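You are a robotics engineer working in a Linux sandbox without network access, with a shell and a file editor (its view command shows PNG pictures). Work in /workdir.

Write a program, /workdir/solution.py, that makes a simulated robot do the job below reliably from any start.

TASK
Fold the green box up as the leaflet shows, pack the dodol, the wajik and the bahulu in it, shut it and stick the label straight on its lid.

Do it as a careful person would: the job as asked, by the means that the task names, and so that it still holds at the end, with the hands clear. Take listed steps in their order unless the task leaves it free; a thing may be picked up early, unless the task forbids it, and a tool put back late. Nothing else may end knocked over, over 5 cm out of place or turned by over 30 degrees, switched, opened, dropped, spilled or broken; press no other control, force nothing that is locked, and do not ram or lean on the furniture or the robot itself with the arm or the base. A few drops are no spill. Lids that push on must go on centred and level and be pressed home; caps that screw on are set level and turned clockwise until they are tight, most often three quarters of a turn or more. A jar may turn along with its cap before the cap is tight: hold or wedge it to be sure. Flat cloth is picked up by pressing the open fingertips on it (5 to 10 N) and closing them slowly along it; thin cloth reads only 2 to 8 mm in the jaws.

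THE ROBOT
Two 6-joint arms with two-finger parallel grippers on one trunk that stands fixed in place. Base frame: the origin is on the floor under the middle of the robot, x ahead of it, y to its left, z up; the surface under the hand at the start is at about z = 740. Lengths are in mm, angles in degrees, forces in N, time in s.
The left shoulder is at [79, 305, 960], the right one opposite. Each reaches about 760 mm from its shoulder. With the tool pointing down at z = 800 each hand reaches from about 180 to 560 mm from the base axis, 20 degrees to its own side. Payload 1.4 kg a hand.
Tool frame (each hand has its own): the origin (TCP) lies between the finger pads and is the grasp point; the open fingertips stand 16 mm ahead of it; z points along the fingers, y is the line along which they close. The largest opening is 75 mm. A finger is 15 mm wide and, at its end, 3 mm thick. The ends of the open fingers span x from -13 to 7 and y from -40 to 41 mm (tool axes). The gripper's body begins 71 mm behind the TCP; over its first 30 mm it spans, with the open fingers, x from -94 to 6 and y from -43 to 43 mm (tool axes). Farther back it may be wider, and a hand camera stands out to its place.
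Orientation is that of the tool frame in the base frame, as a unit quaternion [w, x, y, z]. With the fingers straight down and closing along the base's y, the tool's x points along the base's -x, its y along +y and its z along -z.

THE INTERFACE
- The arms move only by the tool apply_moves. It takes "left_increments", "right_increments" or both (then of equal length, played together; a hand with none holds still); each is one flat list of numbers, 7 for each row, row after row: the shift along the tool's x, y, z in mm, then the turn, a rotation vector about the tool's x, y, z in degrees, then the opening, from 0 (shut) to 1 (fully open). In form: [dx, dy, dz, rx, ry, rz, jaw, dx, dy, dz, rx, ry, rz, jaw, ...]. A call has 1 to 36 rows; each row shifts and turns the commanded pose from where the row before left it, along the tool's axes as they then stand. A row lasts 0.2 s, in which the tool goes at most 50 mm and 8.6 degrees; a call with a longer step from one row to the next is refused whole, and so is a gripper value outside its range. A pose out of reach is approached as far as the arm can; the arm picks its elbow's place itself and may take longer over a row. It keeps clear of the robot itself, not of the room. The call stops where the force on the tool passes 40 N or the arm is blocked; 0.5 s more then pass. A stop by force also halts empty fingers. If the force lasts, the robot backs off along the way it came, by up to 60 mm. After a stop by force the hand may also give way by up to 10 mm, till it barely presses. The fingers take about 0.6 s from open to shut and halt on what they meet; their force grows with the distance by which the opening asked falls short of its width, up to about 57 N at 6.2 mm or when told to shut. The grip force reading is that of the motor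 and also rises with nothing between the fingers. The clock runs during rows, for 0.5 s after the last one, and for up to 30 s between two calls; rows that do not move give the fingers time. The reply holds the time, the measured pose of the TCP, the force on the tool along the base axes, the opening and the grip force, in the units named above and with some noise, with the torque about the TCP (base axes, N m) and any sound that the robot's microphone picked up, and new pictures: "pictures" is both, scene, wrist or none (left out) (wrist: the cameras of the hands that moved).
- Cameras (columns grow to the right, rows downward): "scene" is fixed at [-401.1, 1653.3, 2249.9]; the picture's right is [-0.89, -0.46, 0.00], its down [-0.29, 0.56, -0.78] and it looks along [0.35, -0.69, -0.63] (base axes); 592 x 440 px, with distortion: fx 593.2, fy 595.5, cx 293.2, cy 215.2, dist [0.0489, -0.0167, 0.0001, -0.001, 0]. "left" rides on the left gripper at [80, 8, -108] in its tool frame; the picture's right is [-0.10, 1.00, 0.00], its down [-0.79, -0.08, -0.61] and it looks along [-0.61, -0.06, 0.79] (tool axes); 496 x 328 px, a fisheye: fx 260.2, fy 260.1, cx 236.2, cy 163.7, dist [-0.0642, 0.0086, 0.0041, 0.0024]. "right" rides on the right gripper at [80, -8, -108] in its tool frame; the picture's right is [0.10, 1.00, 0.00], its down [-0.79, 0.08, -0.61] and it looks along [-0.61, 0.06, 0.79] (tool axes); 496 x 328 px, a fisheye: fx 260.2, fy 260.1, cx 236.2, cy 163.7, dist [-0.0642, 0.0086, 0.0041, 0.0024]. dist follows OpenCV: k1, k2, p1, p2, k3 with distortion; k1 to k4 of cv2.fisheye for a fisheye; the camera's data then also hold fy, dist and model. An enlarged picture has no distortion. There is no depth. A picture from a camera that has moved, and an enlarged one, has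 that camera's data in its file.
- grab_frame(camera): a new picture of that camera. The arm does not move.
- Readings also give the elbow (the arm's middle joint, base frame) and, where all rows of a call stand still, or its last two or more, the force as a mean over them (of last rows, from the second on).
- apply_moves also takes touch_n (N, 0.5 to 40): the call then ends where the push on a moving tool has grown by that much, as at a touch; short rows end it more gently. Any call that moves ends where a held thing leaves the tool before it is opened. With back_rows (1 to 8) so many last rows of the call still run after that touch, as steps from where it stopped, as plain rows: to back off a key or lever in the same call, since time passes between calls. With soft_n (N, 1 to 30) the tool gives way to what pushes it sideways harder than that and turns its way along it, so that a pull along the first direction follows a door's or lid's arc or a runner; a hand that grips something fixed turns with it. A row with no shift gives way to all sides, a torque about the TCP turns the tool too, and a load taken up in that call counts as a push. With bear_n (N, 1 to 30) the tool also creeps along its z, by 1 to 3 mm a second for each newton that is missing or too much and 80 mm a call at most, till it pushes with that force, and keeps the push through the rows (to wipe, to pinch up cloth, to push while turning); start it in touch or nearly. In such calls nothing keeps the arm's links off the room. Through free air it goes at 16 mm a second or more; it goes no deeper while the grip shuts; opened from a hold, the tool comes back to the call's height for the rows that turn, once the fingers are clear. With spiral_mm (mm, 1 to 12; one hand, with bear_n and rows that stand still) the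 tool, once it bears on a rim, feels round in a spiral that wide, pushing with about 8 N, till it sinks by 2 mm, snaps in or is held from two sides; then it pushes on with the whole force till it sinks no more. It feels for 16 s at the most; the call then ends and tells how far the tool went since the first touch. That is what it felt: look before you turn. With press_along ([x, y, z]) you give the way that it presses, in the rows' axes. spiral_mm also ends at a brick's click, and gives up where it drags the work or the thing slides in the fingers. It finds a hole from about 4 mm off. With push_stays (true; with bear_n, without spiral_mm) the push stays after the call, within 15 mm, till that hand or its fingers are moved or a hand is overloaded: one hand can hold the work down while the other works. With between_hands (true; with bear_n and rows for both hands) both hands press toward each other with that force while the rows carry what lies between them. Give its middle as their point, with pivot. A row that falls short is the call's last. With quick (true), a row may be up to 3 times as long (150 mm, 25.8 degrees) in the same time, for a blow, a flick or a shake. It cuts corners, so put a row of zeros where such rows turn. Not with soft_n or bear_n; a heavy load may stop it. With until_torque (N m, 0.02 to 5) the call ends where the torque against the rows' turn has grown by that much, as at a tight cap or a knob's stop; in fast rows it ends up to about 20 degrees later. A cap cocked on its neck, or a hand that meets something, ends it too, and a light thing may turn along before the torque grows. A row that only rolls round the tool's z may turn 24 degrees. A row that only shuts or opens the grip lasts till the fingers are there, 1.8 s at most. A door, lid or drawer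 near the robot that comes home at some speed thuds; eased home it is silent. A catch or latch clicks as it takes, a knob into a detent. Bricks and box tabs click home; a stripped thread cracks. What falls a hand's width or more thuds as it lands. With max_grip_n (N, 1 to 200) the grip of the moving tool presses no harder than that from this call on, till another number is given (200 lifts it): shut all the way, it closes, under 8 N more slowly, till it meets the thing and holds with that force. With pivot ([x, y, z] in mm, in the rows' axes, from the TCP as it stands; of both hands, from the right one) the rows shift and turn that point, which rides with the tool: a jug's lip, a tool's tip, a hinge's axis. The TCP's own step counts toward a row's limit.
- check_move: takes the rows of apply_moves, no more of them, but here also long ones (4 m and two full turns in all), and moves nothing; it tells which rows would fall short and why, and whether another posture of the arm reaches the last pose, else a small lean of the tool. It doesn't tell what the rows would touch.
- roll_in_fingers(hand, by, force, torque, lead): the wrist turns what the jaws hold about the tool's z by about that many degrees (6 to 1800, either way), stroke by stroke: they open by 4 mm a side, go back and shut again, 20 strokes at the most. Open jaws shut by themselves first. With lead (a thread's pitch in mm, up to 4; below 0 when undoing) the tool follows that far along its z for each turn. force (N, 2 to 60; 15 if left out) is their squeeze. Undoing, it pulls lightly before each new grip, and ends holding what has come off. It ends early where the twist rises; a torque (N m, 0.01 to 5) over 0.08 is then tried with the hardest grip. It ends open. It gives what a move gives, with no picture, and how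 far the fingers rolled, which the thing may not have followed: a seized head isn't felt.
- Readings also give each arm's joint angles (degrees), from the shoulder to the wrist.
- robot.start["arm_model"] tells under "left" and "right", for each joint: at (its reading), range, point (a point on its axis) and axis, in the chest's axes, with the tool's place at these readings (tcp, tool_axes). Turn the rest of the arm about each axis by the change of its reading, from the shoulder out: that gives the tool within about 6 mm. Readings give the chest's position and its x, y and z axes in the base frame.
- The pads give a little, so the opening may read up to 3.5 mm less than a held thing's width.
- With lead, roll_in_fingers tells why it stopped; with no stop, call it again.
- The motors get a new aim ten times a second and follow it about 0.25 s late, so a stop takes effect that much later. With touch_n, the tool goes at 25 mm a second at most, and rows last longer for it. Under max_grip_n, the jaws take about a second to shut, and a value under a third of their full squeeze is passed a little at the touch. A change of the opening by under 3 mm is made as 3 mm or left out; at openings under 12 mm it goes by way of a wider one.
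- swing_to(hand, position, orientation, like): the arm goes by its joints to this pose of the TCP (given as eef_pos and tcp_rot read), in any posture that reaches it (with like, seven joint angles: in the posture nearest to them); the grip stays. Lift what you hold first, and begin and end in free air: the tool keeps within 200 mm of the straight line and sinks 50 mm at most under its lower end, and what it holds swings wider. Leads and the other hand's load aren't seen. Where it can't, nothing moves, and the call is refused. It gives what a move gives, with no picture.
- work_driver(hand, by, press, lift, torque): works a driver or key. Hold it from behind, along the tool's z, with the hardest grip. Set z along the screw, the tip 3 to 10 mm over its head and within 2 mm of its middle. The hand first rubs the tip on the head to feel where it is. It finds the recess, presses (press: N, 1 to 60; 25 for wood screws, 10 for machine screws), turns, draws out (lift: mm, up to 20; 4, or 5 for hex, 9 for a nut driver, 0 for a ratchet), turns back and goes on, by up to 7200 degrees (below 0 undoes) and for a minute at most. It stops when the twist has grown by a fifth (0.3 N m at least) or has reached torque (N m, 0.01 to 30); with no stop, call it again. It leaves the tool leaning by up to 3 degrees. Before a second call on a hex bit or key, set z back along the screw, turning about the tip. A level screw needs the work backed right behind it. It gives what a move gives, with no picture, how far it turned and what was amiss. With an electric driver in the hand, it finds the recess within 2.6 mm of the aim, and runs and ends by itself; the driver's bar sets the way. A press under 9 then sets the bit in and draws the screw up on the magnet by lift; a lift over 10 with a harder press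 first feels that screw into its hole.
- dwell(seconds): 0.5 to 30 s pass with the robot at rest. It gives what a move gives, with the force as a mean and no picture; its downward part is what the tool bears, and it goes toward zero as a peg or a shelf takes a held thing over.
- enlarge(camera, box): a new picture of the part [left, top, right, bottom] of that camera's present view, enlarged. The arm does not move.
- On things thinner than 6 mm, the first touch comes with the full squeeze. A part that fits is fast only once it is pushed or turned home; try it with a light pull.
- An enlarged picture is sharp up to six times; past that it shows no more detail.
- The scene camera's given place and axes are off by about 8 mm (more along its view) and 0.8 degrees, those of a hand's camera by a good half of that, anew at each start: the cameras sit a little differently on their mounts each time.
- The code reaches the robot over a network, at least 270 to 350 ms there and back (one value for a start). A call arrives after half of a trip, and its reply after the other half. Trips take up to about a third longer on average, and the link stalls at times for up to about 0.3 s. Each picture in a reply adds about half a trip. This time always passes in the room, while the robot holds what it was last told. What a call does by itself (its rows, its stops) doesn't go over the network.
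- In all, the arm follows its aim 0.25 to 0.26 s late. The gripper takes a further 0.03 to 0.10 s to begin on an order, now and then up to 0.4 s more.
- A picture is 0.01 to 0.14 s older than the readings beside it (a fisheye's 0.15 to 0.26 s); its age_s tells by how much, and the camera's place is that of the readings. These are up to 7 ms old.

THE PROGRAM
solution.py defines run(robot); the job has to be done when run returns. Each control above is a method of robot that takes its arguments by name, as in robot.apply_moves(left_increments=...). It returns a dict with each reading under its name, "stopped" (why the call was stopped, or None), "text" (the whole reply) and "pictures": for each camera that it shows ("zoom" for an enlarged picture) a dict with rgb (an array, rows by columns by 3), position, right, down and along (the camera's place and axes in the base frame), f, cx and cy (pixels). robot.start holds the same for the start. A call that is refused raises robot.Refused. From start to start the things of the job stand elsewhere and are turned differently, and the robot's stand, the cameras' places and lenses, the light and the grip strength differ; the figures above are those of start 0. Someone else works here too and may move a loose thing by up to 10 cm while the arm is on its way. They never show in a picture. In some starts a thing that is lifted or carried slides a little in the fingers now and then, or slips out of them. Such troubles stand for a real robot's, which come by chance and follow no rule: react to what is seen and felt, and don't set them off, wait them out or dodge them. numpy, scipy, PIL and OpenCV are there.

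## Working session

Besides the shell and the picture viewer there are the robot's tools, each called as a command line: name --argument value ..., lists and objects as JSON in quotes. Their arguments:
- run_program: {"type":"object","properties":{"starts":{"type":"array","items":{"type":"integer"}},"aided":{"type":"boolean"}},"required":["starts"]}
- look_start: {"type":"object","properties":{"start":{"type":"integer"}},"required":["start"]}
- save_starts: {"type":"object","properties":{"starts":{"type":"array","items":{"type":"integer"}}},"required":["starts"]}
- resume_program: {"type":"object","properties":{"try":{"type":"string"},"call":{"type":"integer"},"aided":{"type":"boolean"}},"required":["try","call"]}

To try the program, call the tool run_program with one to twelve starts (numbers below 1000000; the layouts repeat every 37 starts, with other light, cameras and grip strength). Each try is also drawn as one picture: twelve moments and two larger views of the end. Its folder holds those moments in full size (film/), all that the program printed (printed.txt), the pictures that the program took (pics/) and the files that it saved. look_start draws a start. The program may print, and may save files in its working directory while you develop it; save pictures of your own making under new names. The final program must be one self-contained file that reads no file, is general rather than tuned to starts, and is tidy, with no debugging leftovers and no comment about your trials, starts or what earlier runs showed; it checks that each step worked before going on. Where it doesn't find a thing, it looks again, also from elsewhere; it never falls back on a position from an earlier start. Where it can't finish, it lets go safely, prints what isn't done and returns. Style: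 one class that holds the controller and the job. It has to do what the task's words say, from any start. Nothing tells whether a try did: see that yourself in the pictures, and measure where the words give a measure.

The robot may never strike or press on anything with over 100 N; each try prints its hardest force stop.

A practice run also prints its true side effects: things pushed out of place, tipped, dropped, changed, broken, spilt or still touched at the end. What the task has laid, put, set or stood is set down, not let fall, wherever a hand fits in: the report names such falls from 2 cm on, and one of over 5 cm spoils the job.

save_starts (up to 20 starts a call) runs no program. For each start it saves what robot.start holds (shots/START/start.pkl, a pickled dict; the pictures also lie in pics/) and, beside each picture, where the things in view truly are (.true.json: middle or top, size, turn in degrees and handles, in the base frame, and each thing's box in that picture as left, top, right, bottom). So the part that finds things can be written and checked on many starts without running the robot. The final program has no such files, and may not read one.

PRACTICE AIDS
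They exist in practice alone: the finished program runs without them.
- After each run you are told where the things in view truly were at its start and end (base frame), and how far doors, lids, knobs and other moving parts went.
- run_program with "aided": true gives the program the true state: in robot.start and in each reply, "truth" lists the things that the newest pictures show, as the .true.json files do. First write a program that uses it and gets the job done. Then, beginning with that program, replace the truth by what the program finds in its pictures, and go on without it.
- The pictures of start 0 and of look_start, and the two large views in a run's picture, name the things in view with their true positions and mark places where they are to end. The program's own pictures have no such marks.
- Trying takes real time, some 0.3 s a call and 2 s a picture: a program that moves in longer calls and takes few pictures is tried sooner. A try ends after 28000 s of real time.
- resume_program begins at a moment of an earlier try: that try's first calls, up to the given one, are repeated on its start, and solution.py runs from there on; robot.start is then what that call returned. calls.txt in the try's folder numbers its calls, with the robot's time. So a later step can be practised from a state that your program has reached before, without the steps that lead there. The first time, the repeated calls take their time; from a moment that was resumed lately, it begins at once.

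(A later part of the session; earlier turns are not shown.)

```bash
cd /workdir && cat src/50_pack.py
```

```text
    # ---------------------------------------------------------------- packing

    @staticmethod
    def sweet_grips():
        """The poses of a hand on a sweet, and their costs."""
        lean, offset = choices(GRIP_LEANS, GRIP_OFFSETS)
        return placed(spin(Z, 90) @ spin(Y, 180 + lean), np.c_[0 * lean, offset, 3 + 0 * lean],
                      np.c_[-6.3 * np.sign(lean), 0 * lean, 0 * lean]), abs(lean) / 4 + abs(offset) / 3

    def sweet_step(self, title, name, places, costs, jaws, grips=None):
        """A hand comes down to a sweet at one of some places (box frame), changes its opening and goes up again."""
        poses, grip_costs = self.sweet_grips()
        k, grip = choices(range(len(places)), range(len(poses)) if grips is None else grips)
        goals = places[k] @ poses[grip]
        lifts = ((0, -36, 92), (0, -4, 72), (0, -2, 24)) if title == "put" else ((0, 0, 55), (0, 0, 24))
        ways = [to(shift(lift) @ goals, step=20) for lift in lifts]
        step = self.step(f"{title} the {name}", self.put, costs[k] + grip_costs[grip], (name, *self.packed),
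                         above=[dict(ways[0], jaw=jaws[0])], near=ways[1:], down=[to(goals, step=8)],
                         jaw=[to(jaw=jaws[1], rows=2)], up=[dict(way) for way in ways[::-1]])
        step.grips, step.name, step.places, step.down = grip, name, places[k], goals
        return step

    def takes(self, name, grips=None, askew=False):
        """The jobs that take a sweet off the table, the best first. Askew, the fingers turn it as they close."""
        yaw, roll = choices((0, 16, -16, 32, -32), (0, 9, -9)) if askew else np.zeros((2, 1))
        turns = pose(spin(Z, yaw) @ spin(Y, roll), np.outer(abs(roll) / 2.6, Z))
        places = inv(self.box) @ self.things[name][1] @ np.vstack([turns, pose(spin(Z, 180)) @ turns])
        step = self.sweet_step("take", name, places, np.tile(abs(yaw) / 2 + abs(roll), 2), (OPEN if askew else 68, SWEET[0]), grips)
        jobs = [job for h in HANDS for job in self.variants(step, h, self.box, self.margins.get(step.title, 0), 60)]
        return sorted(jobs, key=lambda job: job.cost)

    def take(self, job):
        """Takes a sweet with a light grip, after a last look at it from above."""
        h, name = job.hand, job.step.name
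        planned = self.things[name][1]
        self.approach(job)
        view = self.shoot(h)
        seen = view.found.get(name)
        if seen is None and self.sweet_at(view, name, carry(planned, np.outer((-34, -27, 27, 34), Y) + SWEET * Z)).sum() > 1:
            seen = planned
        if seen is None or norm(seen[:3, 3] - planned[:3, 3]) > 20:
            raise Snag(f"the {name} is not where it was")
        turn = wrap(2 * (heading(seen) - heading(planned))) / 2
        job.place = planar(*seen[:2, 3], heading(planned) + turn) @ inv(planned) @ self.box
        for phase in ("near", "down"):
            self.play(job, phase)
            self.settle(h)
        self.arms[h].load = 40
        self.play(job, "jaw", max_grip_n=SWEET_GRIP)
        self.await_jaws(h)
        self.note(name, None)
        self.check_grip(h, name)
        self.play(job, "up")
        self.check_grip(h, name)

    def nudge_step(self, name, side, end):
        """Shut fingers push a sweet's long side, in the middle or at one end, to where it is easier to take."""
        place, shoulder = self.things[name][1], self.arms["left"].points[0]
        shares = np.array([0, 0.25, 0.5, 0.75, 1])
        moves = swing(-17 * end * Y, Z, 60 * side * end * shares) if end else shift(np.outer(shares, -70 * side * X))
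        start, after = (carry(inv(place @ move), shoulder)[:2] for move in moves[[0, -1]])
        turns, tilts = uprights((20, 36, 50, 58))
        turns = spin(Z, np.degrees(np.arctan2(start[1], start[0]))) @ turns
        balls, radii = carry(pose(turns, 8 * Z), self.fingers[:, :3]), self.fingers[:, 3]
        out = SWEET[0] / 2 + np.where(balls[..., 2] - radii < SWEET[2], radii - side * balls[..., 0], 0).max(1).clip(max=13)
        goals = inv(self.box) @ place @ pose(turns, carry(moves, np.c_[side * out, 29 * end + 0 * out, 8 + 0 * out]))
        clear = shift((inv(self.box) @ place)[:3, 0] * side * 7) @ goals[0]
        costs = tilts / 12 + out / 8 + max(norm(after) - 560, 260 - norm(after), 0) / 2 + abs(unit(after)[0]) * (8 if norm(after) < 625 else -12)
        step = self.step("push the " + name, self.nudge, costs, (name,), above=[to(shift(0, 0, 40) @ clear, jaw=0)], near=[to(clear, step=12)],
                         push=[to(goal, step=9) for goal in goals], leave=[to(shift(0, 0, 50) @ goals[-1])])
        step.name, step.aim = name, place @ moves[-1]
        return step if norm(after) < max(norm(start), 610) else None

    def free_sweet(self, name):
        """Pushes a sweet that can't be taken as it lies, or moves the box away from it."""
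        steps = [self.nudge_step(name, side, end) for side in (1, -1) for end in (1, 0, -1)]
        jobs = [self.arrange(step, self.box) for step in steps if step]
        if any(jobs):
            return self.nudge(min(filter(None, jobs), key=lambda job: job.step.costs[job.hand][job.index]))
        self.obstacles[name] = block(self.things[name][1], np.array([170, 170, 200]))
        self.advance([(0, self.spread_step(0))], move=True)

    def nudge(self, job):
        self.approach(job)
        self.play(job, "near", max_grip_n=200)
        self.settle(job.hand)
        self.play(job, "push")
        self.note(job.step.name, job.step.aim)
        self.play(job, "leave")

    def check_grip(self, h, name):
        if not SWEET[0] - 8 < self.width(h) < SWEET[0] + 5:
            self.arms[h].load = 0
            raise Snag(f"the {name} is not in the fingers")

    def sweet_at(self, view, name, points):
        """Whether a view shows a sweet's wrapper at each of some points."""
        return sample(np.float32(self.wrappers(view)[name]), project(view.camera, carry(inv(self.eye(view)), points)), 0) > 0.5

    def slipped(self, job, view):
        """How far the sweet has slid along itself in the fingers, from where its nearer end is seen."""
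        h, step = job.hand, job.step
        sweet = self.where(h) @ inv(step.down[job.index]) @ step.places[job.index]
        way = np.sign(carry(inv(sweet), self.eye(view)[:3, 3])[1])
        offs = np.arange(-18.0, 19)
        height = SWEET[2] * (abs(carry(inv(sweet), self.eye(view)[:3, 3])[1]) < SWEET[1] / 2)
        seen = self.sweet_at(view, step.name, carry(sweet, np.outer(way * (SWEET[1] / 2 + offs), Y) + height * Z))
        return sweet[:3, 1] * way * (offs[seen].max() + 0.5 if seen.any() else 0)

    def put(self, job):
        """Sets down the sweet that a hand carries: in the box toward the back wall, so that the tuck finds room in front."""
        h, a, name, spot = job.hand, self.arms[job.hand], job.step.name, job.step.places[job.index]
        self.begin(job)
        self.check_grip(h, name)
        job.place = planned = shift(-self.slipped(job, self.shoot(h)) * (1, 1, 0)) @ job.place
        self.play(job, "near")
        self.settle(h)
        self.check_grip(h, name)
        if self.in_tray(planned @ spot) and self.motor_angles(h, planned @ shift(0, 8, 0) @ job.step.down[job.index])[1] > 1:
            job.place = planned @ shift(0, 8, 0)
        self.play(job, "down")
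        self.move({h: to(force=-1.5 * Z, rows=2)})
        self.note(name, job.place @ spot @ shift(0, 0, -spot[2, 3]))
        a.load = 0
        self.play(job, job.step.phases["jaw"] + job.step.phases["up"][:1])
        job.place = planned
        self.play(job, job.step.phases["up"][1:])

    def put_step(self, name, places, costs, takes=None):
        """The step that sets a sweet down at one of some places: with any grip, or with those by which it can be taken."""
        grips = takes and sorted({job.step.grips[job.index] for job in takes})
        step = self.sweet_step("put", name, np.vstack([places, places @ pose(spin(Z, 180))]), np.tile(costs, 2), (SWEET[0], SWEET[0] + 4.5), grips)
        for h in HANDS if takes else ():
            step.gaps[h][~np.isin(step.grips, [job.step.grips[job.index] for job in takes if job.hand == h])] = -1
        return step

    def free_spots(self, grips):
        """Poses (box frame) on the free table at which the left hand can take a sweet with one of some grips, and their costs."""
        x, y, yaw = choices(np.arange(self.table_edge + 80, 540, 40), range(100, 520, 40), range(0, 360, 24))
        places = planar(x, y, yaw)
        blocks = [*self.obstacles.values(), *self.box_slabs().values(), block(self.box, np.array([200, 110, 3]))]
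        room = np.min([box_distance(carry(inv(frame), places[:, :3, 3] + 30 * Z), low - 200 * Z, high) for frame, low, high in blocks], 0)
        q, spare = self.motor_angles("left", places[:, None] @ self.sweet_grips()[0][grips])
        k = np.flatnonzero((room > 55) & (spare.max(1) > 8))
        k = k[self.room(self.body("left", q[k, spare[k].argmax(1)], OPEN)) > 8]
        costs = self.random.uniform(0, 8, len(k)) - np.minimum(room[k], 130) / 4 - np.minimum(spare[k].max(1), 20) / 2
        best = np.argsort(costs)[:24]
        return inv(self.box) @ places[k[best]], costs[best]

    def shift_sweet(self, take, put, grips):
        """Takes a sweet and sets it down. If that fails with it still held, sets it down on the table."""
        try:
            self.take(take)
            put.step.run(put)
        except Snag as snag:
            if self.arms[take.hand].load:
                with suppress(Snag):
                    self.check_grip(take.hand, take.step.name)
            self.recover(snag)
            self.inspect(take.hand, {})
            for step in (put.step, self.put_step(take.step.name, *self.free_spots(grips), [take])) * 2:
                step.gaps[take.hand][step.grips != take.step.grips[take.index]], step.gaps[OTHER[take.hand]][:] = -1, -1
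                job = self.arms[take.hand].load and self.arrange(step, self.box)
                with suppress(Snag):
                    job and self.put(job)

    def spread_step(self, x):
        """Shut fingers go down between the sweets and open, to make room for one more. They push at the middle, lest the sweets turn."""
        y, lean = choices((9, 6, 3, -2, -8), (32, 36, 40, 44, 48))
        goals = placed(spin(Z, 90) @ spin(Y, 180 - lean), np.c_[0 * y, y, 10 + 0 * y], 6.3 * X)
        return self.step("make room", self.spread, 3 * abs(y + 1 - 0.23 * lean), tuple(SWEETS), above=[to(shift(x, -24, 80) @ goals, jaw=OPEN)],
                         near=[to(jaw=0, rows=3), to(shift(x, -4, 60) @ goals), to(shift(x, 0, 22) @ goals, step=25)],
                         down=[to(shift(x, 0, 0) @ goals, step=8)],
                         spread=[to(shift(x * (ROOM - jaw) / ROOM, 0, 0) @ goals, jaw=jaw, rows=2) for jaw in (20, 32, 44, ROOM)],
                         leave=[to(jaw=40, rows=2), to(shift(0, -4, 60) @ goals), to(shift(0, -24, 80) @ goals)])

    def play_all(self, job):
        self.begin(job)
        for phase in list(job.step.phases)[1:]:
            self.play(job, phase, max_grip_n=200)
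            if phase == "near":
                self.settle(job.hand)

    def spread(self, job):
        self.play_all(job)
        for spot in self.packed.values():
            spot[0, 3] = np.copysign(max(abs(spot[0, 3]), (ROOM + SWEET[0]) / 2 + 4.5), spot[0, 3])

    def pack(self, name):
        """One try at bringing a sweet into the box, or a step toward it. Tells whether it was there already."""
        if name in self.packed:
            return True
        if self.packed:
            self.view_inside()
        xs = np.arange(-34.0, 35)
        ends = [carry(spot, np.outer((-42, 0, 42), Y))[:, 0] for other, spot in self.packed.items() if other != name]
        room = np.min([abs(xs[:, None] - end).min(1) - SWEET[0] / 2 for end in ends] or [99 - xs], 0)
        x, room = xs[room.argmax()], room.max()
        if 6 < room < (27, 25, 0)[min(self.failures.get("make room", 0), 2)]:
            self.advance([(0, self.spread_step(x))])
            return False
        self.seek(name)
        if name in self.packed:
            return False
        slot = planar(x, 2, 0, 2 * HALF_CARD + SWEET[2] * (room < 25))[None]
        step = self.put_step(name, slot, np.zeros(1))
        grips = np.unique(step.grips[step.gaps["left"] >= min(step.gaps["left"].max(), 1)])
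        takes = self.takes(name, grips)
        step = takes and self.put_step(name, slot, np.zeros(1), takes)
        put = step and self.arrange(step, self.box)
        if takes and not put:
            self.advance([(0, step)], move=True)
            return False
        if not put:
            takes = self.takes(name) or self.takes(name, askew=True)
            put = takes and self.arrange(self.put_step(name, *self.free_spots(grips), takes[:12]), self.box)
        if not put:
            self.free_sweet(name)
            return False
        take = next(job for job in takes if job.hand == put.hand and job.step.grips[job.index] == put.step.grips[put.index])
        self.shift_sweet(take, put, grips)
        self.seek(name)
        return False

    def snug_step(self, name, jaw=44):
        """A hand astride a side wall runs one finger down its inner face, and pushes the sweet there toward the middle."""
        out = np.sign(self.packed[name][0, 3])
        y, flip, lean = choices((0, 7, -7), (1, -1), (0, 16, -16, 26, -26, 34, -34, 42, -42, 50, -50))
        x = Y * flip[:, None]
        turns = aimed(-Z * cos(lean[:, None]) + x * sin(lean[:, None]), x)

        def at(face, z, back=0, **more):
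            tips = np.c_[0 * y + out * (face + jaw / 2), y - back * np.sign(lean * flip), 0 * y + z]
            return to(placed(turns, tips, np.outer(-6.3 * np.sign(lean), X)), jaw=jaw, **more)

        step = self.step(f"push the {name} in", self.snug, abs(lean) / 8 + abs(y) / 2, [name, *self.side_wall("right" if out > 0 else "left")],
                         above=[at(77, 100, 24)], near=[at(77, 72, 4), at(77, 32)],
                         push=[at(92, 32, rows=4), at(92, 12, rows=4), to(rows=2), at(73, 12, rows=5), to(rows=2)],
                         leave=[at(78, 16), at(78, 72, 4), at(78, 100, 24)])
        step.name = name
        return step

    def snug(self, job):
        self.play_all(job)
        spot = self.packed[job.step.name]
        spot[0, 3] = np.copysign(SWEET[0] + 1, spot[0, 3])

    def close_ranks(self):
        """One try at pushing the outer sweets clear of where the lid's wings come down. Tells whether they are clear already."""
        steps = [(0, self.snug_step(name)) for name, spot in self.packed.items() if abs(spot[0, 3]) > SWEET[0] + 3]
        if steps:
            self.advance(steps)
        return not steps

    # ---------------------------------------------------------------- shutting

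    def wing_step(self, name, yaw):
        """One finger sweeps a wing of the upright lid round and squeezes it toward the lid, which the other finger backs.
< truncated lines 260-323 >
...   caught = max(rest + 12, 100)

        def at(angles, tilt, point, finger, jaw, force, **more):
            tip = np.c_[-6.3 * np.sign(lean), finger * np.sign(upright[:, 1, 1]) * jaw / 2, 0 * lean]
            return to(placed(spin(X, tilt) @ upright, point + X * spot[:, None], tip), jaw=jaw, at=tip, force=force, angles=angles, **more)

        def on_tuck(lid, tuck, clear=0, up=0, press=1.0, **more):
            angles = {"lid": lid, "tuck": tuck}
            frames = self.folded(angles)
            front, rear, normal = carry(frames["tuck"], corner + 41 * Y), carry(frames["lid"], corner - heel * Y), frames["lid"][:3, 2]
            tilt = np.clip(np.degrees(np.arctan2(*(rear - front)[:0:-1])), max(lid - 42, -14), 36)
            jaw = (rear - front) @ normal / (spin(X, tilt) @ Y @ normal) + clear
            down = max(self.moment("lid", lid) / WEDGE_LEVER, np.interp(start, (0, 10), (WEDGE_PRESS, 0)))
            push = frames["tuck"][:3, 2] * self.moment("tuck", tuck) / 41 if clear else -Z * press * down
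            return at(angles, tilt, front + up * Z, -1, min(jaw, OPEN), push, **more)

        def on_lid(lid, press, tilt=0, jaw=OPEN, up=0, **more):
            point = carry(self.folded({"lid": lid})["lid"], corner - heel * Y)
            return at({"lid": lid, "tuck": 90 + (90 - lid) * 0.7}, tilt, point + up * Z, 1, jaw, -Z * press, **more)

        def home(press):
            stages = (73, 1.5, 27, 38), (75, 2, 14, 46), (78, 3, 3, 55), (82, 4, 0, 64), (88, 5, 0, OPEN), (90, 5, 0, OPEN)
            return [on_lid(lid, press * self.moment("lid", lid) / (104 - heel) + more, tilt, jaw, rows=3) for lid, more, tilt, jaw in stages]

        above = on_tuck(start, rest, OPEN, 55)
        step = self.step(
            "shut the lid", self.shut, costs, ("lid", "tuck"), above=[above], near=[on_tuck(start, rest, OPEN, 12)],
            over=[on_tuck(start + (first - start) * t ** 0.6, rest + (caught - rest) * t, 12 - 9 * t, rows=2) for t in (0, 0.25, 0.5, 0.75, 1)],
            wedge=[on_tuck(first + (second - first) * t, caught + (bent - caught) * t, press=t, rows=2) for t in (0.25, 0.5, 0.75, 1)],
            down=[on_tuck(lid, bent, rows=2) for lid in np.linspace(second, 72, 9)[1:]],
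            home=home(1), press=[on_lid(90, LID_PRESS, rows=4)], leave=[on_lid(90, 0, rows=4), on_lid(90, 0, up=70)],
            away=[dict(above, angles={"lid": 45})])
        step.harder = [([on_tuck(72, bent, press=press, rows=4)], home(press)) for press in (1.4, 1.8)]
        step.back = [on_tuck(lid, bent, press=0, rows=2) for lid in (60, 50, 42)] + [on_tuck(40, 90, 12, rows=5), on_tuck(40, 90, OPEN, 60)]
        step.after, step.disturbs, tuck = {"lid": 90}, ["tuck"], self.set_by(rest, bent, 6)
        step.mishaps = [{"lid": lid, "tuck": tuck if lid < 60 else 90 + (90 - lid) * 0.7} for lid in (15, 30, 42, 54, 66, 78)]
        return step

    def shortfall(self, h):
        """How far above their aim the fingertips have been held up."""
        return self.where(h)[2, 3] - self.arms[h].goal[2, 3]

    def shut(self, job):
        h = job.hand
        self.begin(job)
        for phase in ("near", "over", "wedge", "down"):
            self.play(job, phase, max_grip_n=200)
            if phase != "wedge":
                self.settle(h)
        home = "home"
        for harder, firmer in job.step.harder:
            if self.shortfall(h) > 4:
                home = firmer
                self.play(job, harder)
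                self.wait(CREEP / 2)
        if self.shortfall(h) > 8:
            return self.play(job, job.step.back)
        self.play(job, home)
        if self.shortfall(h) < 3:
            self.angles.update(tuck=90, back=91)
            self.play(job, "press")
            self.wait(CREEP / 2)
        self.play(job, "leave")
        self.play(job, "away")

    def press_step(self, title, points, force):
        """Shut fingertips press straight down on some points of the lid, one after the other, and last near its front edge."""
        turns, tilts = uprights()
        ways, hop = [], 14 + 95 * cos(min(self.angles["lid"], 90))
        for point in *points, LID - 40 * Y:
            above = to(pose(turns, point + hop * Z), force=0 * Z, rows=3)
            ways += [above, to(pose(turns, point), force=-2 * Z, rows=2), to(force=-force * Z, rows=2), to(rows=2), dict(above)]
        step = self.step(title, self.press, tilts / 3, tuple(self.panels), above=[to(pose(turns, points[0] + 70 * Z), jaw=OPEN)],
                         near=[to(jaw=0, rows=3), to(pose(turns, points[0] + (hop + 1) * Z))], press=ways[:-1],
                         leave=[ways[-1], to(pose(turns, LID - 40 * Y + 70 * Z))])
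        step.after, step.mishaps = {"lid": 90, "tuck": 90}, [{"lid": 78, "tuck": 100}, {"lid": 54, "tuck": 45}]
        return step

    def press(self, job):
        """Presses on the lid, and feels whether it lies down on the walls."""
        self.begin(job)
        self.play(job, "near", max_grip_n=200)
        self.settle(job.hand)
        self.play(job, "press")
        self.lid_home = self.shortfall(job.hand) < 5
        self.play(job, "leave")

    def shut_lid(self):
        """One try at shutting the lid, at a place where it can then be labelled. Tells whether it was shut already."""
        a, steps = self.angles, []
        self.lid_home &= a["lid"] > 70
        if self.lid_home:
            a.update(lid=90, tuck=90)
            return True
        if a["lid"] < 30:
            steps = [(abs(yaw) / 10, self.wing_step(side + " wing", yaw)) for side in HANDS if a[side + " wing"] < 82 for yaw in (0, 18, -18)]
            steps = steps or [(rank, self.tuck_step(peak)) for rank, peak in ((0, 102), (1, 95)) if a["tuck"] < 44]
        if a["lid"] > 64:
            steps = [(0, self.press_step("press the lid home", [LID - 40 * Y + x * X for x in (0, 50, -50)], 15))]
        if not steps:
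            peels = self.peels()
            lay = self.lay_step(dict.fromkeys(peels, 0))
            steps = [(abs(heel - 46), self.shut_step(heel)) for heel in (46, 50, 42)]
            for _, step in steps:
                step.needs = [lay] if peels and self.slack < 12 else []
        self.advance(steps)
        return False

    # ---------------------------------------------------------------- labelling

    def label_grips(self, places):
        """Poses of a hand that holds the end of a label at some places; their slopes, kinds of hold, and costs."""
        flips, leans = choices((1, -1), (0, 18, -18, 33, -33, -48, -62))
        k, slope, kind = choices(range(len(places)), (45, 35, 55, 65, 76, 83), range(len(flips)))
        turns = aimed(Y * cos(slope[:, None]) - Z * sin(slope[:, None]), X * flips[kind, None]) @ spin(Y, leans[kind])
        return places[k], pose(turns, -self.label_grip * Y), slope, kind, abs(slope - 42) / 1.5 + abs(leans[kind]) / 3.5

    def peel_step(self, draw):
        """A hand pinches the end of the label that stands out from the feeder, and takes the label off, drawing it back by a share."""
        places, grips, slopes, kinds, costs = self.label_grips((inv(self.box) @ self.things["label"][1])[None])
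        step = self.step("peel the label", self.peel, costs, ("label", "feeder"),
                         above=[to(places @ grips @ shift(0, 0, -48 - 12 * draw), jaw=44)], near=[to(places @ grips @ shift(0, 0, -25))],
                         on=[to(places @ grips @ shift(np.outer(slopes > 80, 3 * Z)))],
                         pinch=[to(jaw=22, rows=2), to(places @ grips @ shift(0, 0, -1), jaw=0, rows=4)],
                         off=[to(places @ shift(0, -back * draw, up) @ grips, step=6) for back, up in ((6, 8), (18, 30), (30, 85))])
        step.kinds = kinds
        for h in HANDS:
            fingers = self.hand_balls(h, self.box @ places @ grips, 44)[:, :len(self.fingers)]
            step.costs[h] += 3 * np.maximum(4 - self.gap(fingers, {"feeder": self.obstacles["feeder"]}), 0)
        return step

    def peels(self):
        """The best job that takes the label, for each hand and each kind of hold."""
        for leeway, draw in zip(*choices((0, 8, 99), (1, 0, -0.6))):
            step = self.peel_step(draw)
            margin = max(self.margins.get(step.title, 0) - leeway, -7 if leeway > 8 else 0)
            jobs = {(h, step.kinds[job.index]): job for h in HANDS for job in self.variants(step, h, self.box, margin, 72)[::-1]}
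            if jobs:
                return jobs
        return {}

    def peel(self, job):
        """Takes the label. If the fingers meet the feeder, they take it nearer to its end the next time."""
        h = job.hand
        self.approach(job)
        try:
            for phase in ("near", "on"):
                self.play(job, phase)
                self.settle(h)
            self.play(job, "pinch", max_grip_n=200)
        except Snag:
            self.label_grip = min(self.label_grip + 3, LABEL[1] / 2 - 9)
            raise
        self.play(job, "off")
        self.arms[h].load, self.label_hold = 40, (h, job.step.kinds[job.index])

    def lay_step(self, holds):
        """The label's free end is set on the lid and the rest lowered after it; the other hand holds it while the fingers leave.

        holds: the hands and kinds of hold to choose from, with their costs.
        """
        places, grips, slopes, kinds, costs = self.label_grips(planar(*LID[:2], np.array([0, 180]), LID[2]))
        free = LABEL[1] / 2 + self.label_grip

        def at(angle, up=0, back=0, jaw=0, **more):
            lifts = np.c_[0 * slopes, LABEL_DRAG + free * (1 - cos(angle)) - back + jaw / 2 * sin(slopes),
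                          free * sin(angle) + up + (3 + jaw / 2) * cos(slopes)]
            return to(places @ shift(lifts) @ grips, jaw=jaw, **more)

        step = self.step("lay the label", self.lay, costs, tuple(self.panels), True,
                         above=[at(slopes, 40, angles={"lid": 90, "tuck": 90})], near=[at(slopes, 12)],
                         down=[at(slopes * share, step=6) for share in (1, 0.75, 0.5, 0.25, 0)] + [to(force=-2 * Z, rows=2)],
                         leave=[at(0 * slopes, 1, 0, 20, force=0 * Z, rows=3), at(0 * slopes, 3, 34, 20, step=5), at(0 * slopes, 60, 50, 20)])
        step.spots, step.hold = [LID + (x, y, 0) for x in (0, 16, -16) for y in (-32, -22, 22, 32)], 7.0
        step.held_from = -4
        for h in HANDS:
            extra = np.array([holds.get((h, kind), np.inf) for kind in kinds])
            step.gaps[h][np.isinf(extra)], step.costs[h] = -1, step.costs[h] + extra.clip(max=30)
        step.kinds = kinds
        return step

    def shove_step(self, name):
        """Open fingers lie against a wall of the shut box, to push it."""
        panel, frame = self.panels[name], self.folded()[name]
        flip, lean = choices((1, -1), (0, 15, -15, 30, -30, 45, 58))
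        inward = frame[:3, 2] * (1, 1, 0)
        turns = aimed(-Z * cos(lean[:, None]) + inward * sin(lean[:, None]), inward * flip[:, None])
        goals, depth = self.against(name, {}, turns, (panel.hinge + 34 * panel.way) * (1, 1, 0))
        above, clear = (shift(-inward * 12 + Z * up) @ goals for up in (55, 0))
        return self.step("push the box", self.slide, depth / 3 + abs(lean) / 10, tuple(self.panels),
                         above=[to(above, jaw=OPEN)], near=[to(clear), to(goals, step=6)], leave=[to(above)])

    def shove(self, step):
        """Pushes the shut box to where a step can be done, or else toward the middle of the table."""
        jobs, shares = [], np.linspace(0, 1, 7)
        for name in "front", "back", "left outer", "right outer":
            push, inward = self.shove_step(name), self.folded()[name][:3, 2] * (1, 1, 0)
            grips = sorted((job for h in HANDS if not self.arms[h].load for job in self.variants(push, h, self.box, 0, 30)), key=lambda job: job.cost)
            for far, bend in zip(*choices((40, 70, 100, 130), (0, 0.15, -0.15))):
                turns = far * bend * shares
                way = self.box @ pose(spin(Z, turns), far * shares[:, None] * (spin(Z, turns / 2) @ inward))
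                room = self.box_room(way)
                jobs += [self.slide_job(grips, way)] if (room >= np.minimum(room[0] - 2, 0)).all() else []
        jobs = sorted(filter(None, jobs), key=lambda job: norm(job.way[-1, :2, 3] - MIDDLE))
        if not jobs:
            self.slack = min(self.slack + 4, 32)
            raise Snag("the label can't be brought to the lid")
        job = next((job for job in jobs if self.arrange(step, job.way[-1], 4)), jobs[self.random.integers(min(len(jobs), 3))])
        self.slide(job)
        self.inspect(job.hand, {})

    def lay_job(self, holds):
        """The best way to lay a label that is held in one of some ways: with the other hand's help, or else without.

        Where there is none, the box is pushed elsewhere instead.
        """
        step = self.lay_step(holds)
        for step.held in True, False:
            job = self.arrange(step, self.box)
            if job:
                return job
        return self.shove(step)

    def lay(self, job):
        self.begin(job)
        self.play(job, "near")
        self.settle(job.hand)
        self.arms[job.hand].load = 0
        self.play(job, "down")
        if job.holder:
            with suppress(Snag):
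                self.hold(job)
        self.play(job, "leave")
        self.end(job)

    def label_on_lid(self):
        """Looks at the shut box from above. Returns the label's pose in the box frame, if it lies on the lid."""
        for h in "right", "left", "right":
            view = self.view_of(h, self.box @ shift(LID), np.array([150, 100, 0]), (200, 270))
            if view and self.look(h, view):
                place = self.spot_label(view, carry(self.box, LID), 45, True)
                return None if place is None else inv(self.box) @ place
        raise Snag("the lid can't be seen")

    def stick_label(self):
        """One try at taking the label to the lid, or at rubbing it on once it lies there. Tells whether that is done."""
        if not any(a.load for a in self.arms.values()):
            place = self.label_on_lid()
            if not self.shut_lid():
                return False
            if place is not None:
                spots = carry(place, [(x, y, 0) for x, y in ((0, 0), (-19, 29), (19, 29), (19, 0), (19, -29), (-19, -29), (-19, 0))])
                return self.advance([(0, self.press_step("press the label on", spots, 11))])
            self.seek_label()
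            peels = self.peels()
            if not peels:
                raise Snag("the label can't be taken")
            lay = self.lay_job({hold: job.cost for hold, job in peels.items()})
            if not lay:
                return False
            self.peel(peels[lay.hand, lay.step.kinds[lay.index]])
        lay = self.lay_job({self.label_hold: 0})
        if lay:
            self.lay(lay)
        return False
```

```bash
cd /workdir && cat src/25_things.py
```

```text
    # ---------------------------------------------------------------- seeing the other things

    def footprints(self, view, mask):
        """For each whole blob of a mask, the rectangle (pose, sides) on which it stands if it is as high as a sweet."""
        eye, whole = self.eye(view), cv2.erode(view.free, np.ones((5, 5), np.uint8), borderValue=0)
        for blob in cv2.findContours(mask, cv2.RETR_EXTERNAL, cv2.CHAIN_APPROX_NONE)[0]:
            ways = rays(view.camera, blob[:, 0]) @ eye[:3, :3].T
            if len(blob) < 50 or ways[:, 2].max() > -0.12 or whole[blob[:, 0, 1], blob[:, 0, 0]].mean() < 0.95:
                continue
            area, cut = cv2.intersectConvexConvex(*(
                cv2.convexHull(np.float32(eye[:2, 3] + ways[:, :2] / ways[:, 2:] * (TABLE + z - eye[2, 3]))) for z in (0, SWEET[2])))
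            if area > 500:
                middle, sides, yaw = cv2.minAreaRect(cut)
                yield planar(*middle, yaw + 90 * (sides[0] > sides[1])), np.sort(sides)

    def wrappers(self, view):
        """For each sweet, the pixels that have the colour of its wrapper."""
        red, green, blue = np.moveaxis(view.rgb / self.arms[view.hand].white, -1, 0)
        warm, hue = (red - blue > 0.26 * red + 0.02) & (red > green), (green - blue) / np.maximum(red - blue, 1e-3)
        return {name: warm & (hue > low) & (hue < high) for name, (low, high) in SWEETS.items()}

    def notice(self, view):
        """Notes the sweets that a view shows whole, or in part if they are in the box. Returns their poses."""
        found = {}
        for name, mask in self.wrappers(view).items():
            mask = cv2.morphologyEx(np.uint8(mask) * view.free, cv2.MORPH_OPEN, np.ones((2, 2), np.uint8))
            options = []
            for place, sides in self.footprints(view, cv2.morphologyEx(mask, cv2.MORPH_CLOSE, np.ones((7, 7), np.uint8))):
                far = norm(place[:3, 3] - self.eye(view)[:3, 3])
                off = abs(sides - SWEET[:2]).max() / (4.2 + 0.012 * far)
                if off < 1 + 2 * self.in_tray(place) and far < 700 and self.table_edge < place[0, 3] < self.table_edge + 620:
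                    options.append((off, far, place))
            if not options:
                continue
            off, far, place = min(options, key=lambda option: option[0])
            if name in self.packed and self.in_tray(place):
                kept = self.box @ self.packed[name] @ shift(0, 0, -2 * HALF_CARD)
                place = kept if off > 1 or norm((kept - place)[:2, 3]) < 10 else place
            found[name], (old_far, old) = place, self.things.get(name, (999, np.eye(4)))
            news = far < max(old_far, 330) or norm(old[:3, 3] - place[:3, 3]) > 0.04 * far
            if self.in_tray(place) or (news and name not in self.packed):
                self.note(name, place, far)
        return found

    def spot_label(self, view, middle, reach, on_lid=False):
        """The pose of the light label within reach of a point: on the dark lid, or standing out from the dark feeder."""
        red, eye = view.rgb[..., 0] / np.percentile(view.rgb[..., 0], 90), self.eye(view)
        light = np.where(view.free & (on_lid | (view.green < 0.2 * view.light + 3)), red, np.nan)

        def shades(places, points):
            frames = inv(eye) @ planar(*places.T, middle[2])
            return sample(light, project(view.camera, carry(frames, np.c_[points, 0 * points[:, 0]])))

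        def share(hits, values):
            return hits.sum(1) / (hits.shape[1] - 0.5 * np.isnan(values).sum(1))

        def match(places):
            paper, ground = shades(places, np.transpose(choices((-21, 0, 21), (-5, 10, 22, 33)))), shades(places, dark)
            around = shades(places, beyond)
            hidden = (carry(inv(planar(*places.T)), eye[:3, 3])[:, :2] - (0, 44)) @ np.sign(np.fix((beyond - (0, 44)) / 70)).T > 50
            below = eye[0, 3] + (carry(planar(*places.T), np.c_[beyond, 0 * beyond[:, 0]])[..., 0] - eye[0, 3]) * (eye[2, 3] - TABLE) / (eye[2, 3] - middle[2])
            around = np.where(hidden | (below < max(self.table_edge, PLATE[1][0] + 25) + 10) | on_lid, np.nan, around)
            return share(paper > 0.6, paper) * share(ground < 0.55, ground) ** 2 * (1 - (around < 0.45).sum(1) / 6).clip(0)

        dark = np.transpose(choices((-46, -40, 40, 46), (2, 22, 44)))
        dark = np.vstack([dark, -dark] if on_lid else [dark, np.transpose(choices((-44, -15, 15, 44), (52, 70, 86)))])
        beyond = np.array([(x, y) for x in (-76, 76) for y in (5, 30, 58, 85)] + [(x, y) for x in (-44, -14, 14, 44) for y in (-56, 118)])
        places = np.stack(choices(*(np.arange(-reach, reach, 10.0) + v for v in middle[:2]), [0]), -1)
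        places = places[(places[:, 0] > self.table_edge + 40) & (norm(places[:, :2] - eye[:2, 3]) < 1.8 * (eye[2, 3] - middle[2]))]
        ring = np.c_[cos(np.arange(0, 360, 30)), sin(np.arange(0, 360, 30))]
        places = places[((shades(places, 20 * ring) > 0.6).sum(1) > 6) & ((shades(places, 56 * ring) < 0.55).sum(1) > 3)]
        if not len(places):
            return None
        places = (places[:, None] + np.outer(np.arange(0, 360, 15), Z)).reshape(-1, 3)
        places = places[np.argsort(-match(places))[:8]]
        rim = np.array([(1, -1), (1, 1), (-1, 1), (-1, -1), (1, -1)]) * LABEL / 2
        points, ways = dotted(rim if on_lid else np.maximum(rim[:4], (-99, -6)), 5)
        for size in (6, 4, 3, 2, 1, 0.6, 0.4):
            places = np.vstack([places, np.repeat(places, 60, 0) + self.random.normal(0, size, (60 * len(places), 3))])
            inner, outer = (shades(places, points + ways[:, ::-1] * (d, -d)) for d in (-min(size, 1) - 0.6, size + 0.8))
            places = places[np.argsort(-np.nan_to_num(inner - outer).mean(1) - match(places) * min(size / 2, 1))[:8]]
        return planar(*places[0], middle[2]) if match(places[:1])[0] > 0.75 else None

    def seek_label(self):
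        """Finds the label on its feeder and looks at it from close by."""
        for attempt in range(20):
            place = self.things.get("label", (0, None))[1]
            if place is not None and attempt % 5 < 4:
                view = self.view_of("right", place, np.r_[LABEL + 30, 0], (190, 260))
            else:
                place = planar(self.table_edge + self.random.uniform(80, 380), self.random.uniform(-480, -200), 0)
                view = self.view_of("right", place, np.array([200, 200, 0]), (340, 430))
            if view and self.note_label(view) < 300 and norm(six(inv(place) @ self.things["label"][1]) * (3, 3, 3, 1, 1, 1)) < 9:
                return
        raise Snag("the label can't be found")

    def note_label(self, view):
        """Notes the label and its feeder if a view shows them. Returns how far from the camera they are."""
        place = self.spot_label(view, (self.table_edge + 300, -350, TABLE + FEEDER[2]), 330)
        if place is None:
            return 999
        self.note("label", place)
        self.note("feeder", place @ shift(0, 40, -FEEDER[2]))
        return norm(place[:3, 3] - self.eye(view)[:3, 3])

    def in_tray(self, place):
        return self.angles["left outer"] > 60 and (abs(carry(inv(self.box), place[:3, 3])[:2]) < (80, 40)).all()

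    def note(self, name, place, far=999):
        """Keeps a thing's pose, and from how far it was seen. A sweet may be in the box; with no pose it is in the hand."""
        for known in (self.things, self.obstacles, self.packed):
            known.pop(name, None)
        if place is None:
            return
        if name in SWEETS and self.in_tray(place):
            self.packed[name] = shift(0, 0, 2 * HALF_CARD) @ inv(self.box) @ place
        else:
            self.things[name] = far, place
            self.obstacles[name] = block(place, {"feeder": FEEDER + 4, "label": np.r_[LABEL, 1]}.get(name, SWEET))

    def view_of(self, h, place, size, far):
        """Takes a hand's camera to where it sees a block whole, as nearly from above as it can."""
        goals, ways = self.vantages(h, place[:3, 3], far, 1500, 42, 0.38)
        corners = carry(inv(self.box) @ place, np.transpose(choices((-0.6, 0, 0.6), (-0.6, 0, 0.6), (0, 1))) * size)
        eyes = goals @ self.arms[h].mount
        ways += 400 * (1 - unit(eyes[:, :3, 3] - place[:3, 3])[:, 2]) + self.random.uniform(0, 40, len(ways))
        near, poses = np.argsort(ways)[:70], list(self.folded().values())
        unseen = np.array([1 - self.in_sight(h, goals[k], corners, poses).mean() for k in near])
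        for k in near[np.argsort(ways[near] + 1500 * unseen)[:4]]:
            with suppress(Snag):
                self.reach(h, goals[k], OPEN)
                return self.shoot(h)
        return None

    def view_inside(self):
        """A view of the inside of the tray. The box's place is taken anew from it."""
        view = self.view_of("left", self.box @ shift(0, 0, 21), np.array([130, 76, 0]), (215, 290))
        if view and self.look("left", view):
            view.found = self.notice(view)
        return view

    def seek(self, name):
        """Looks at a sweet from close by. If it isn't there, looks in the box and all over the table."""
        spots = [(x, y) for y in (320, 120, 480, -100) for x in (self.table_edge + 130, self.table_edge + 340)]
        for attempt in range(24):
            if name in self.things and attempt % 3 < 2:
                place = self.things[name][1]
                view = self.view_of("left" if place[1, 3] > -60 else "right", place, SWEET, (210, 290))
            elif self.angles["left outer"] > 60 and attempt % 6 in (0, 2):
                view = self.view_inside()
            else:
                spots.append(spots.pop(0))
                view = self.view_of("left", planar(*spots[-1], 0), np.array([200, 200, 0]), (340, 430))
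            if view and name in view.found and norm(self.eye(view)[:3, 3] - view.found[name][:3, 3]) < 380:
                return self.note(name, view.found[name], 300)
        raise Snag(f"the {name} can't be found")

    def find_table_edge(self, views):
        """The x of the table's near edge: where most views show the plain top ending, on the way to the robot."""
        floor = carry(self.box, np.c_[self.panels["floor"].outline, np.zeros(4)])
        xs, votes = np.arange(min(floor[:, 0].min(), 330) + 50, 90, -2), 0
        for view in views:
            eye = self.eye(view)
            past_plate = (xs + np.outer((PLATE[0][2] - TABLE, PLATE[1][2] - TABLE), eye[0, 3] - xs) / (eye[2, 3] - TABLE)).min(0)
            local = carry(inv(eye), np.stack(np.meshgrid(xs, np.arange(-400.0, 400, 8), [TABLE]), -1)[:, :, 0])
            pixels = project(view.camera, local).astype(np.float32)
            rgb, free = (cv2.remap(image, pixels[..., 0], pixels[..., 1], cv2.INTER_LINEAR)
                         for image in (view.rgb / self.arms[view.hand].white, view.free))
            free = (free > 0) & (unit(local)[..., 2] > 0.55) & (past_plate > PLATE[1][0] + 18)
            steps = norm(cv2.blur(rgb[:, 3:] - rgb[:, :-3], (1, 3)))
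            plain = (free & (rgb.min(-1) > np.maximum(0.8 * rgb.max(-1), 0.4)))[:, :-3] & (steps < 0.07)
            run = np.lib.stride_tricks.sliding_window_view(plain[:, :-4], 10, 1).all(-1)
            coloured = rgb.min(-1) < 0.65 * rgb.max(-1) - 0.03
            votes = votes + (run & (steps[:, 12:-1] > 0.12) & (free & ~coloured)[:, 16:]).sum(0)
        votes = np.convolve(votes, np.ones(5), "same")
        edge = xs[13 + votes.argmax()]
        return edge if votes.max() > 130 else min(edge, xs[0] - 50, PLATE[1][0] + 15)
```

```bash
cd /workdir && ls runs | tail -15; d=$(ls -d runs/*048*173* runs/048/*173* 2>/dev/null | head -1); echo $d; ls $d; head -c 1500 $d/calls.txt; echo; cat $d/printed.txt | tail -40; cat src/01_const.py
```

```text
047_start34
047_start35
047_start36
048_start162
048_start163
048_start164
048_start165
048_start166
048_start167
048_start168
048_start169
048_start170
048_start171
048_start172
048_start173
runs/048_start173
calls.txt
film
film.png
pics
printed.txt
solution.py
1 3.0 s apply_moves
2 5.7 s apply_moves
3 6.0 s grab_frame
4 11.4 s apply_moves
5 11.7 s grab_frame
6 14.0 s apply_moves
7 14.3 s grab_frame
8 19.9 s apply_moves
9 20.2 s grab_frame
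10 23.1 s apply_moves
11 23.5 s grab_frame
12 27.2 s apply_moves
13 27.5 s grab_frame
14 31.0 s apply_moves
15 31.3 s grab_frame
16 37.9 s apply_moves
17 38.2 s grab_frame
18 42.2 s apply_moves
19 42.6 s grab_frame
20 47.5 s apply_moves
21 50.4 s apply_moves
22 50.8 s grab_frame
23 53.1 s apply_moves
24 53.5 s grab_frame
25 56.1 s apply_moves
26 56.4 s grab_frame
27 59.7 s apply_moves
28 60.1 s grab_frame
29 67.2 s apply_moves
30 67.5 s grab_frame
31 69.8 s apply_moves
32 70.2 s grab_frame
33 72.9 s apply_moves
34 73.2 s grab_frame
35 75.5 s apply_moves
36 75.9 s grab_frame
37 82.0 s apply_moves
38 82.4 s grab_frame
39 89.6 s apply_moves
40 89.9 s grab_frame
41 93.7 s apply_moves
42 94.0 s check_move
43 94.4 s grab_frame
44 97.1 s apply_moves
45 99.9 s apply_moves
46 108.5 s apply_moves
47 117.3 s dwell
48 120.4 s apply_moves
49 120.8 s grab_frame
50 125.7 s apply_moves
51 126.1 s check_move
52 126.4 s grab_frame
53 128.8 s apply_moves
54 129.9 s apply_moves
55 132.9 s apply_moves
56 141.1 s apply_moves
57 149.9 s dwell
58 152.8 s apply_moves
59 153.1 s grab_frame
60 156.9 s apply_moves
61 157.2 s check_move
62 157.6 s grab_frame
63 160.1 s apply_moves
64 161.3 s apply_moves
65 162.3 s apply_moves
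66 165.2 s apply_moves
67 173.6 s apply_moves
68 182.4 s dwell
69 185.3 s apply_moves
70 185.6 s grab
trying again: the box is not as it was
trying again: no step can be done with the box where it is
trying again: the arm stopped: stopped in row 25 (right hand): the force on the tool passed its limit at 40 N (the readings are from after the stop); the commanded pose is now the measured one
trying again: the arm stopped: stopped in row 24 (right hand): the force on the tool passed its limit at 40 N (the readings are from after the stop); the commanded pose is now the measured one
trying again: the box is not as it was
trying again: the arm stopped: stopped in row 8 (right hand): the force on the tool passed its limit at 40 N (the readings are from after the stop); the commanded pose is now the measured one
trying again: the arm stopped: stopped in row 24 (right hand): the force on the tool passed its limit at 40 N (the readings are from after the stop); the commanded pose is now the measured one
not done: the lid is not shut


# The blank, lying flat. Each panel: its parent, the way in which it extends from its crease,
# the crease's distance from the middle along that way, and its outline from crease end to crease end.
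HALF_CARD = 1.5
FLOOR_X, FLOOR_Y, WALL = 98.3, 54.1, 63.1
EAR = [(95, 57), (143, 58), (147, 62), (147, 100), (122, 114), (95, 115.2)]
MIDDLE_PANELS = {
    "front": ("floor", -Y, 54.1, [(-97, -54.1), (-97, -117.3), (-11, -117.3), (-7.5, -109.5), (0, -106.5),
                                  (7.5, -109.5), (11, -117.3), (97, -117.3), (97, -54.1)]),
    "back": ("floor", Y, 54.1, [(97, 54.1), (97, 117.2), (-97, 117.2), (-97, 54.1)]),
    "lid": ("back", Y, 117.2, [(88, 117.2), (88, 221.8), (-88, 221.8), (-88, 117.2)]),
    "tuck": ("lid", Y, 221.8, [(83.5, 221.8), (83.5, 262), (81, 271), (75, 277), (67, 280), (-67, 280),
                               (-75, 277), (-81, 271), (-83.5, 262), (-83.5, 221.8)]),
}
SIDE_PANELS = {
    "front ear": ("front", 95, [(x, -y) for x, y in EAR[::-1]]),
    "back ear": ("back", 95, EAR),
    "outer": ("floor", 98.3, [(98.3, -55.5), (161.3, -55.5), (161.3, 55.5), (98.3, 55.5)]),
    "top": ("outer", 161.3, [(161.3, -53.5), (168.1, -53.5), (168.1, 53.5), (161.3, 53.5)]),
    "inner": ("top", 168.1, [(168.1, -51.5), (232, -49), (232, 49), (168.1, 51.5)]),
    "wing": ("lid", 87, [(87, 118), (100, 123), (115, 132), (130, 146), (143.5, 165), (143.5, 197), (87, 216.8)]),
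}
SLOT = [(89, 17), (89, 39.5), (94, 39.5), (94, 17), (89, 17)]

# The sweets in the order of packing, with the hues of their wrappers (0 is red, 1 yellow), and the things' sizes.
SWEETS = {"dodol": (0.15, 0.55), "wajik": (0.55, 1.0), "bahulu": (-0.3, 0.15)}
SWEET, FEEDER, LABEL = np.array([46.0, 85, 18]), np.array([118.0, 120, 75]), np.array([60.0, 80])

# The left gripper's outline as its camera sees it when it is open, from the fingertips.
GRIPPER_OUTLINE = [
    [(6.5, -62, -75), (7.4, -61.1, -71.3), (7.4, -55.1, -56.6), (7.1, -47.6, -38), (6.7, -44.4, -28.9),
     (6, -40.2, -1.3), (6, -37.5, -1.3), (-7.3, -37.5, -1.6), (-37.1, -37.5, -44.1), (-48.4, -37.5, -60.8)],
    [(-36.4, 37.5, -47.6), (-8.8, 37.5, -3.4), (6, 37.5, -1.3), (6, 40.2, -1.3), (7.2, 44.4, -29.9),
     (7.6, 49.8, -44), (7.1, 59.8, -67), (6.4, 60.6, -80.6)],
    [(2.3, -17.9, -88.6), (2.3, -1, -88.6)],
    [(8.4, 3.1, -81.7), (8.5, 21, -81.7)],
]

PALM = np.array([8.4, 0, -81.7])

# For each joint: how far its motor and its gear give (degrees per N m), and its dead band from friction.
SOFTNESS = 1 / np.radians([80, 80, 80, 10, 10, 10])
GIVE = np.array([0.1, 0.03, 0.04, 0.25, 0.55, 0.4])
DEAD_BAND = np.array([0.22, 0.9, 0.62, 0.63, 0.48, 0.5])
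# How far the fingertips are told beyond what they press on at most, lest the robot take the arm for blocked.
USUAL_LAG, LONGEST_LAG, SHOVE_LAG = 108.0, 128.0, 190.0
# What is learnt about an arm: joint offsets, pose of its base, pose of its camera, give under load.
ARM_MEAN = np.r_[np.zeros(18), 0, 0, -0.1, 0.6, 0.9, 0]
ARM_SPREAD = np.r_[np.full(6, 3.0), 1, 1, 1, 15, 15, 8, 0.4, 0.4, 0.4, 4, 4, 6, 0.01, 0.2, 0.3, 0.5, 0.5, 0.5]
LOOK_NOISE = np.r_[np.full(3, 0.15), np.full(3, 0.7)]
# The plate that carries the arms, where the left hand waits, and the middle of what both hands reach.
PLATE, PARK, MIDDLE = (np.array([-150, -600, 801]), np.array([151, 600, 864])), np.array([260, 420, 930]), np.array([370, 0])

# A crease: its stiffness and that of the lid's (N mm per degree and mm of length), the share of a bend that stays,
# the bend that springs back whole, and the time in which that part sets too while the bend is held.
CREASE, LID_CREASE, SET_SHARE, YIELD, CREEP = 0.013, 0.048, 0.6, 15.0, 10.0
# Flaps that are lifted off the table: their length, and where along the crease they can be taken.
FLAPS = {"front": (63.2, (-72, -45, 45, 72)), "lid": (104.6, (-60, 0, 60)), "tuck": (58.2, (-48, 0, 48)),
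         **{f"{h} inner": (60.0, (0,)) for h in HANDS}, **{f"{h} wing": (56.5, (181 * SIDE[h],)) for h in HANDS}}
HOLD, PINCH_HOLD, LEVER_PRESS, PINCH_PRESS, SWEET_GRIP, TWIST = 15.0, 7.0, 19.0, 3.8, 4.0, 450.0
FLAP_TIME, WALL_TIME, TUCK_TIME, WING_PEAK, LID_PRESS, WEDGE_LEVER, WEDGE_PRESS = 14, 18, 24, 153, 22.0, 45.0, 7.5
# How much nearer than usual the fingers may pass a front ear that is already in, on their way to the back ear.
BRUSH = 6.5
# Pressing a rolled wall home: where along it the palm bears, the steady force and the brief one, and the jaws' openings.
RIDGE_SPOT, RIDGE_PRESS, SHOVE, LOOSE, SNUG = -36.0, 27.0, 37.0, 14.5, 9.8
# Grips on a sweet: how far the hand leans along it, and how far from its middle it is taken.
GRIP_LEANS, GRIP_OFFSETS = (0, 14, -14, 24, -24, 31, -31, 42, -42, 55, -55), (0, 8, -8, 15, -15, 26, -26)
# How wide the fingers open between two sweets to make room for the third.
ROOM = 51.0
# How far from the label's middle the fingertips hold it and how far it follows them as they leave; the middle of the shut lid's top.
LABEL_GRIP, LABEL_DRAG, LID = 25.0, 3.0, np.array([0, 1.8, WALL + 2 * HALF_CARD])
# The time (s) after which the job is given up.
PATIENCE = 3000


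class Snag(Exception):
    """A step that did not go as planned."""


def to(goal=None, **more):
    """A waypoint: goal (pose of the fingertips), force, at (where it acts), jaw, step, rows, angles (of the box)."""
    return dict(more, goal=goal)


def aimed(along, x):
    """The turn of a hand with its fingers along a way and its camera toward x."""
    along = unit(along)
    x = unit(x - along * dot(along, np.asarray(x, float))[..., None])
    return np.stack(np.broadcast_arrays(x, np.cross(along, x), along), -1)


def placed(turn, place, at=(0, 0, 0)):
    """The pose with this turn that puts the hand's point `at` on a place."""
    return pose(turn, place) @ shift(-np.asarray(at, float))


def choices(*lists):
    """All the combinations of some values, as one array for each list."""
    return [v.ravel() for v in np.meshgrid(*(np.asarray(v) for v in lists), indexing="ij")]


def uprights(tilts=(14, 28)):
    """Turns of a hand that points more or less down, and their tilts."""
    tilt, way, roll = choices((0, *tilts), range(0, 360, 45), range(0, 360, 45))
    tilt, way, roll = (v[(tilt > 0) | (way == 0)] for v in (tilt, way, roll))
    return spin(np.c_[cos(way), sin(way), 0 * way], tilt) @ spin(Z, roll) @ spin(Y, 180), tilt


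def drag(force):
    """The level part of a force on the box, less the friction that its downward part makes."""
    level = force * (1, 1, 0)
    return level * np.clip(1 + 0.3 * force[..., 2] / (norm(level) + 0.01), 0, 1)[..., None]


def block(place, size):
    return place, size * (-0.5, -0.5, 0), size * (0.5, 0.5, 1)


def box_distance(points, low, high):
    gap = np.maximum(low - points, points - high)
    return norm(np.maximum(gap, 0)) + np.minimum(gap.max(-1), 0)


class Packer:
    """The controller of the two arms, and the job."""
```

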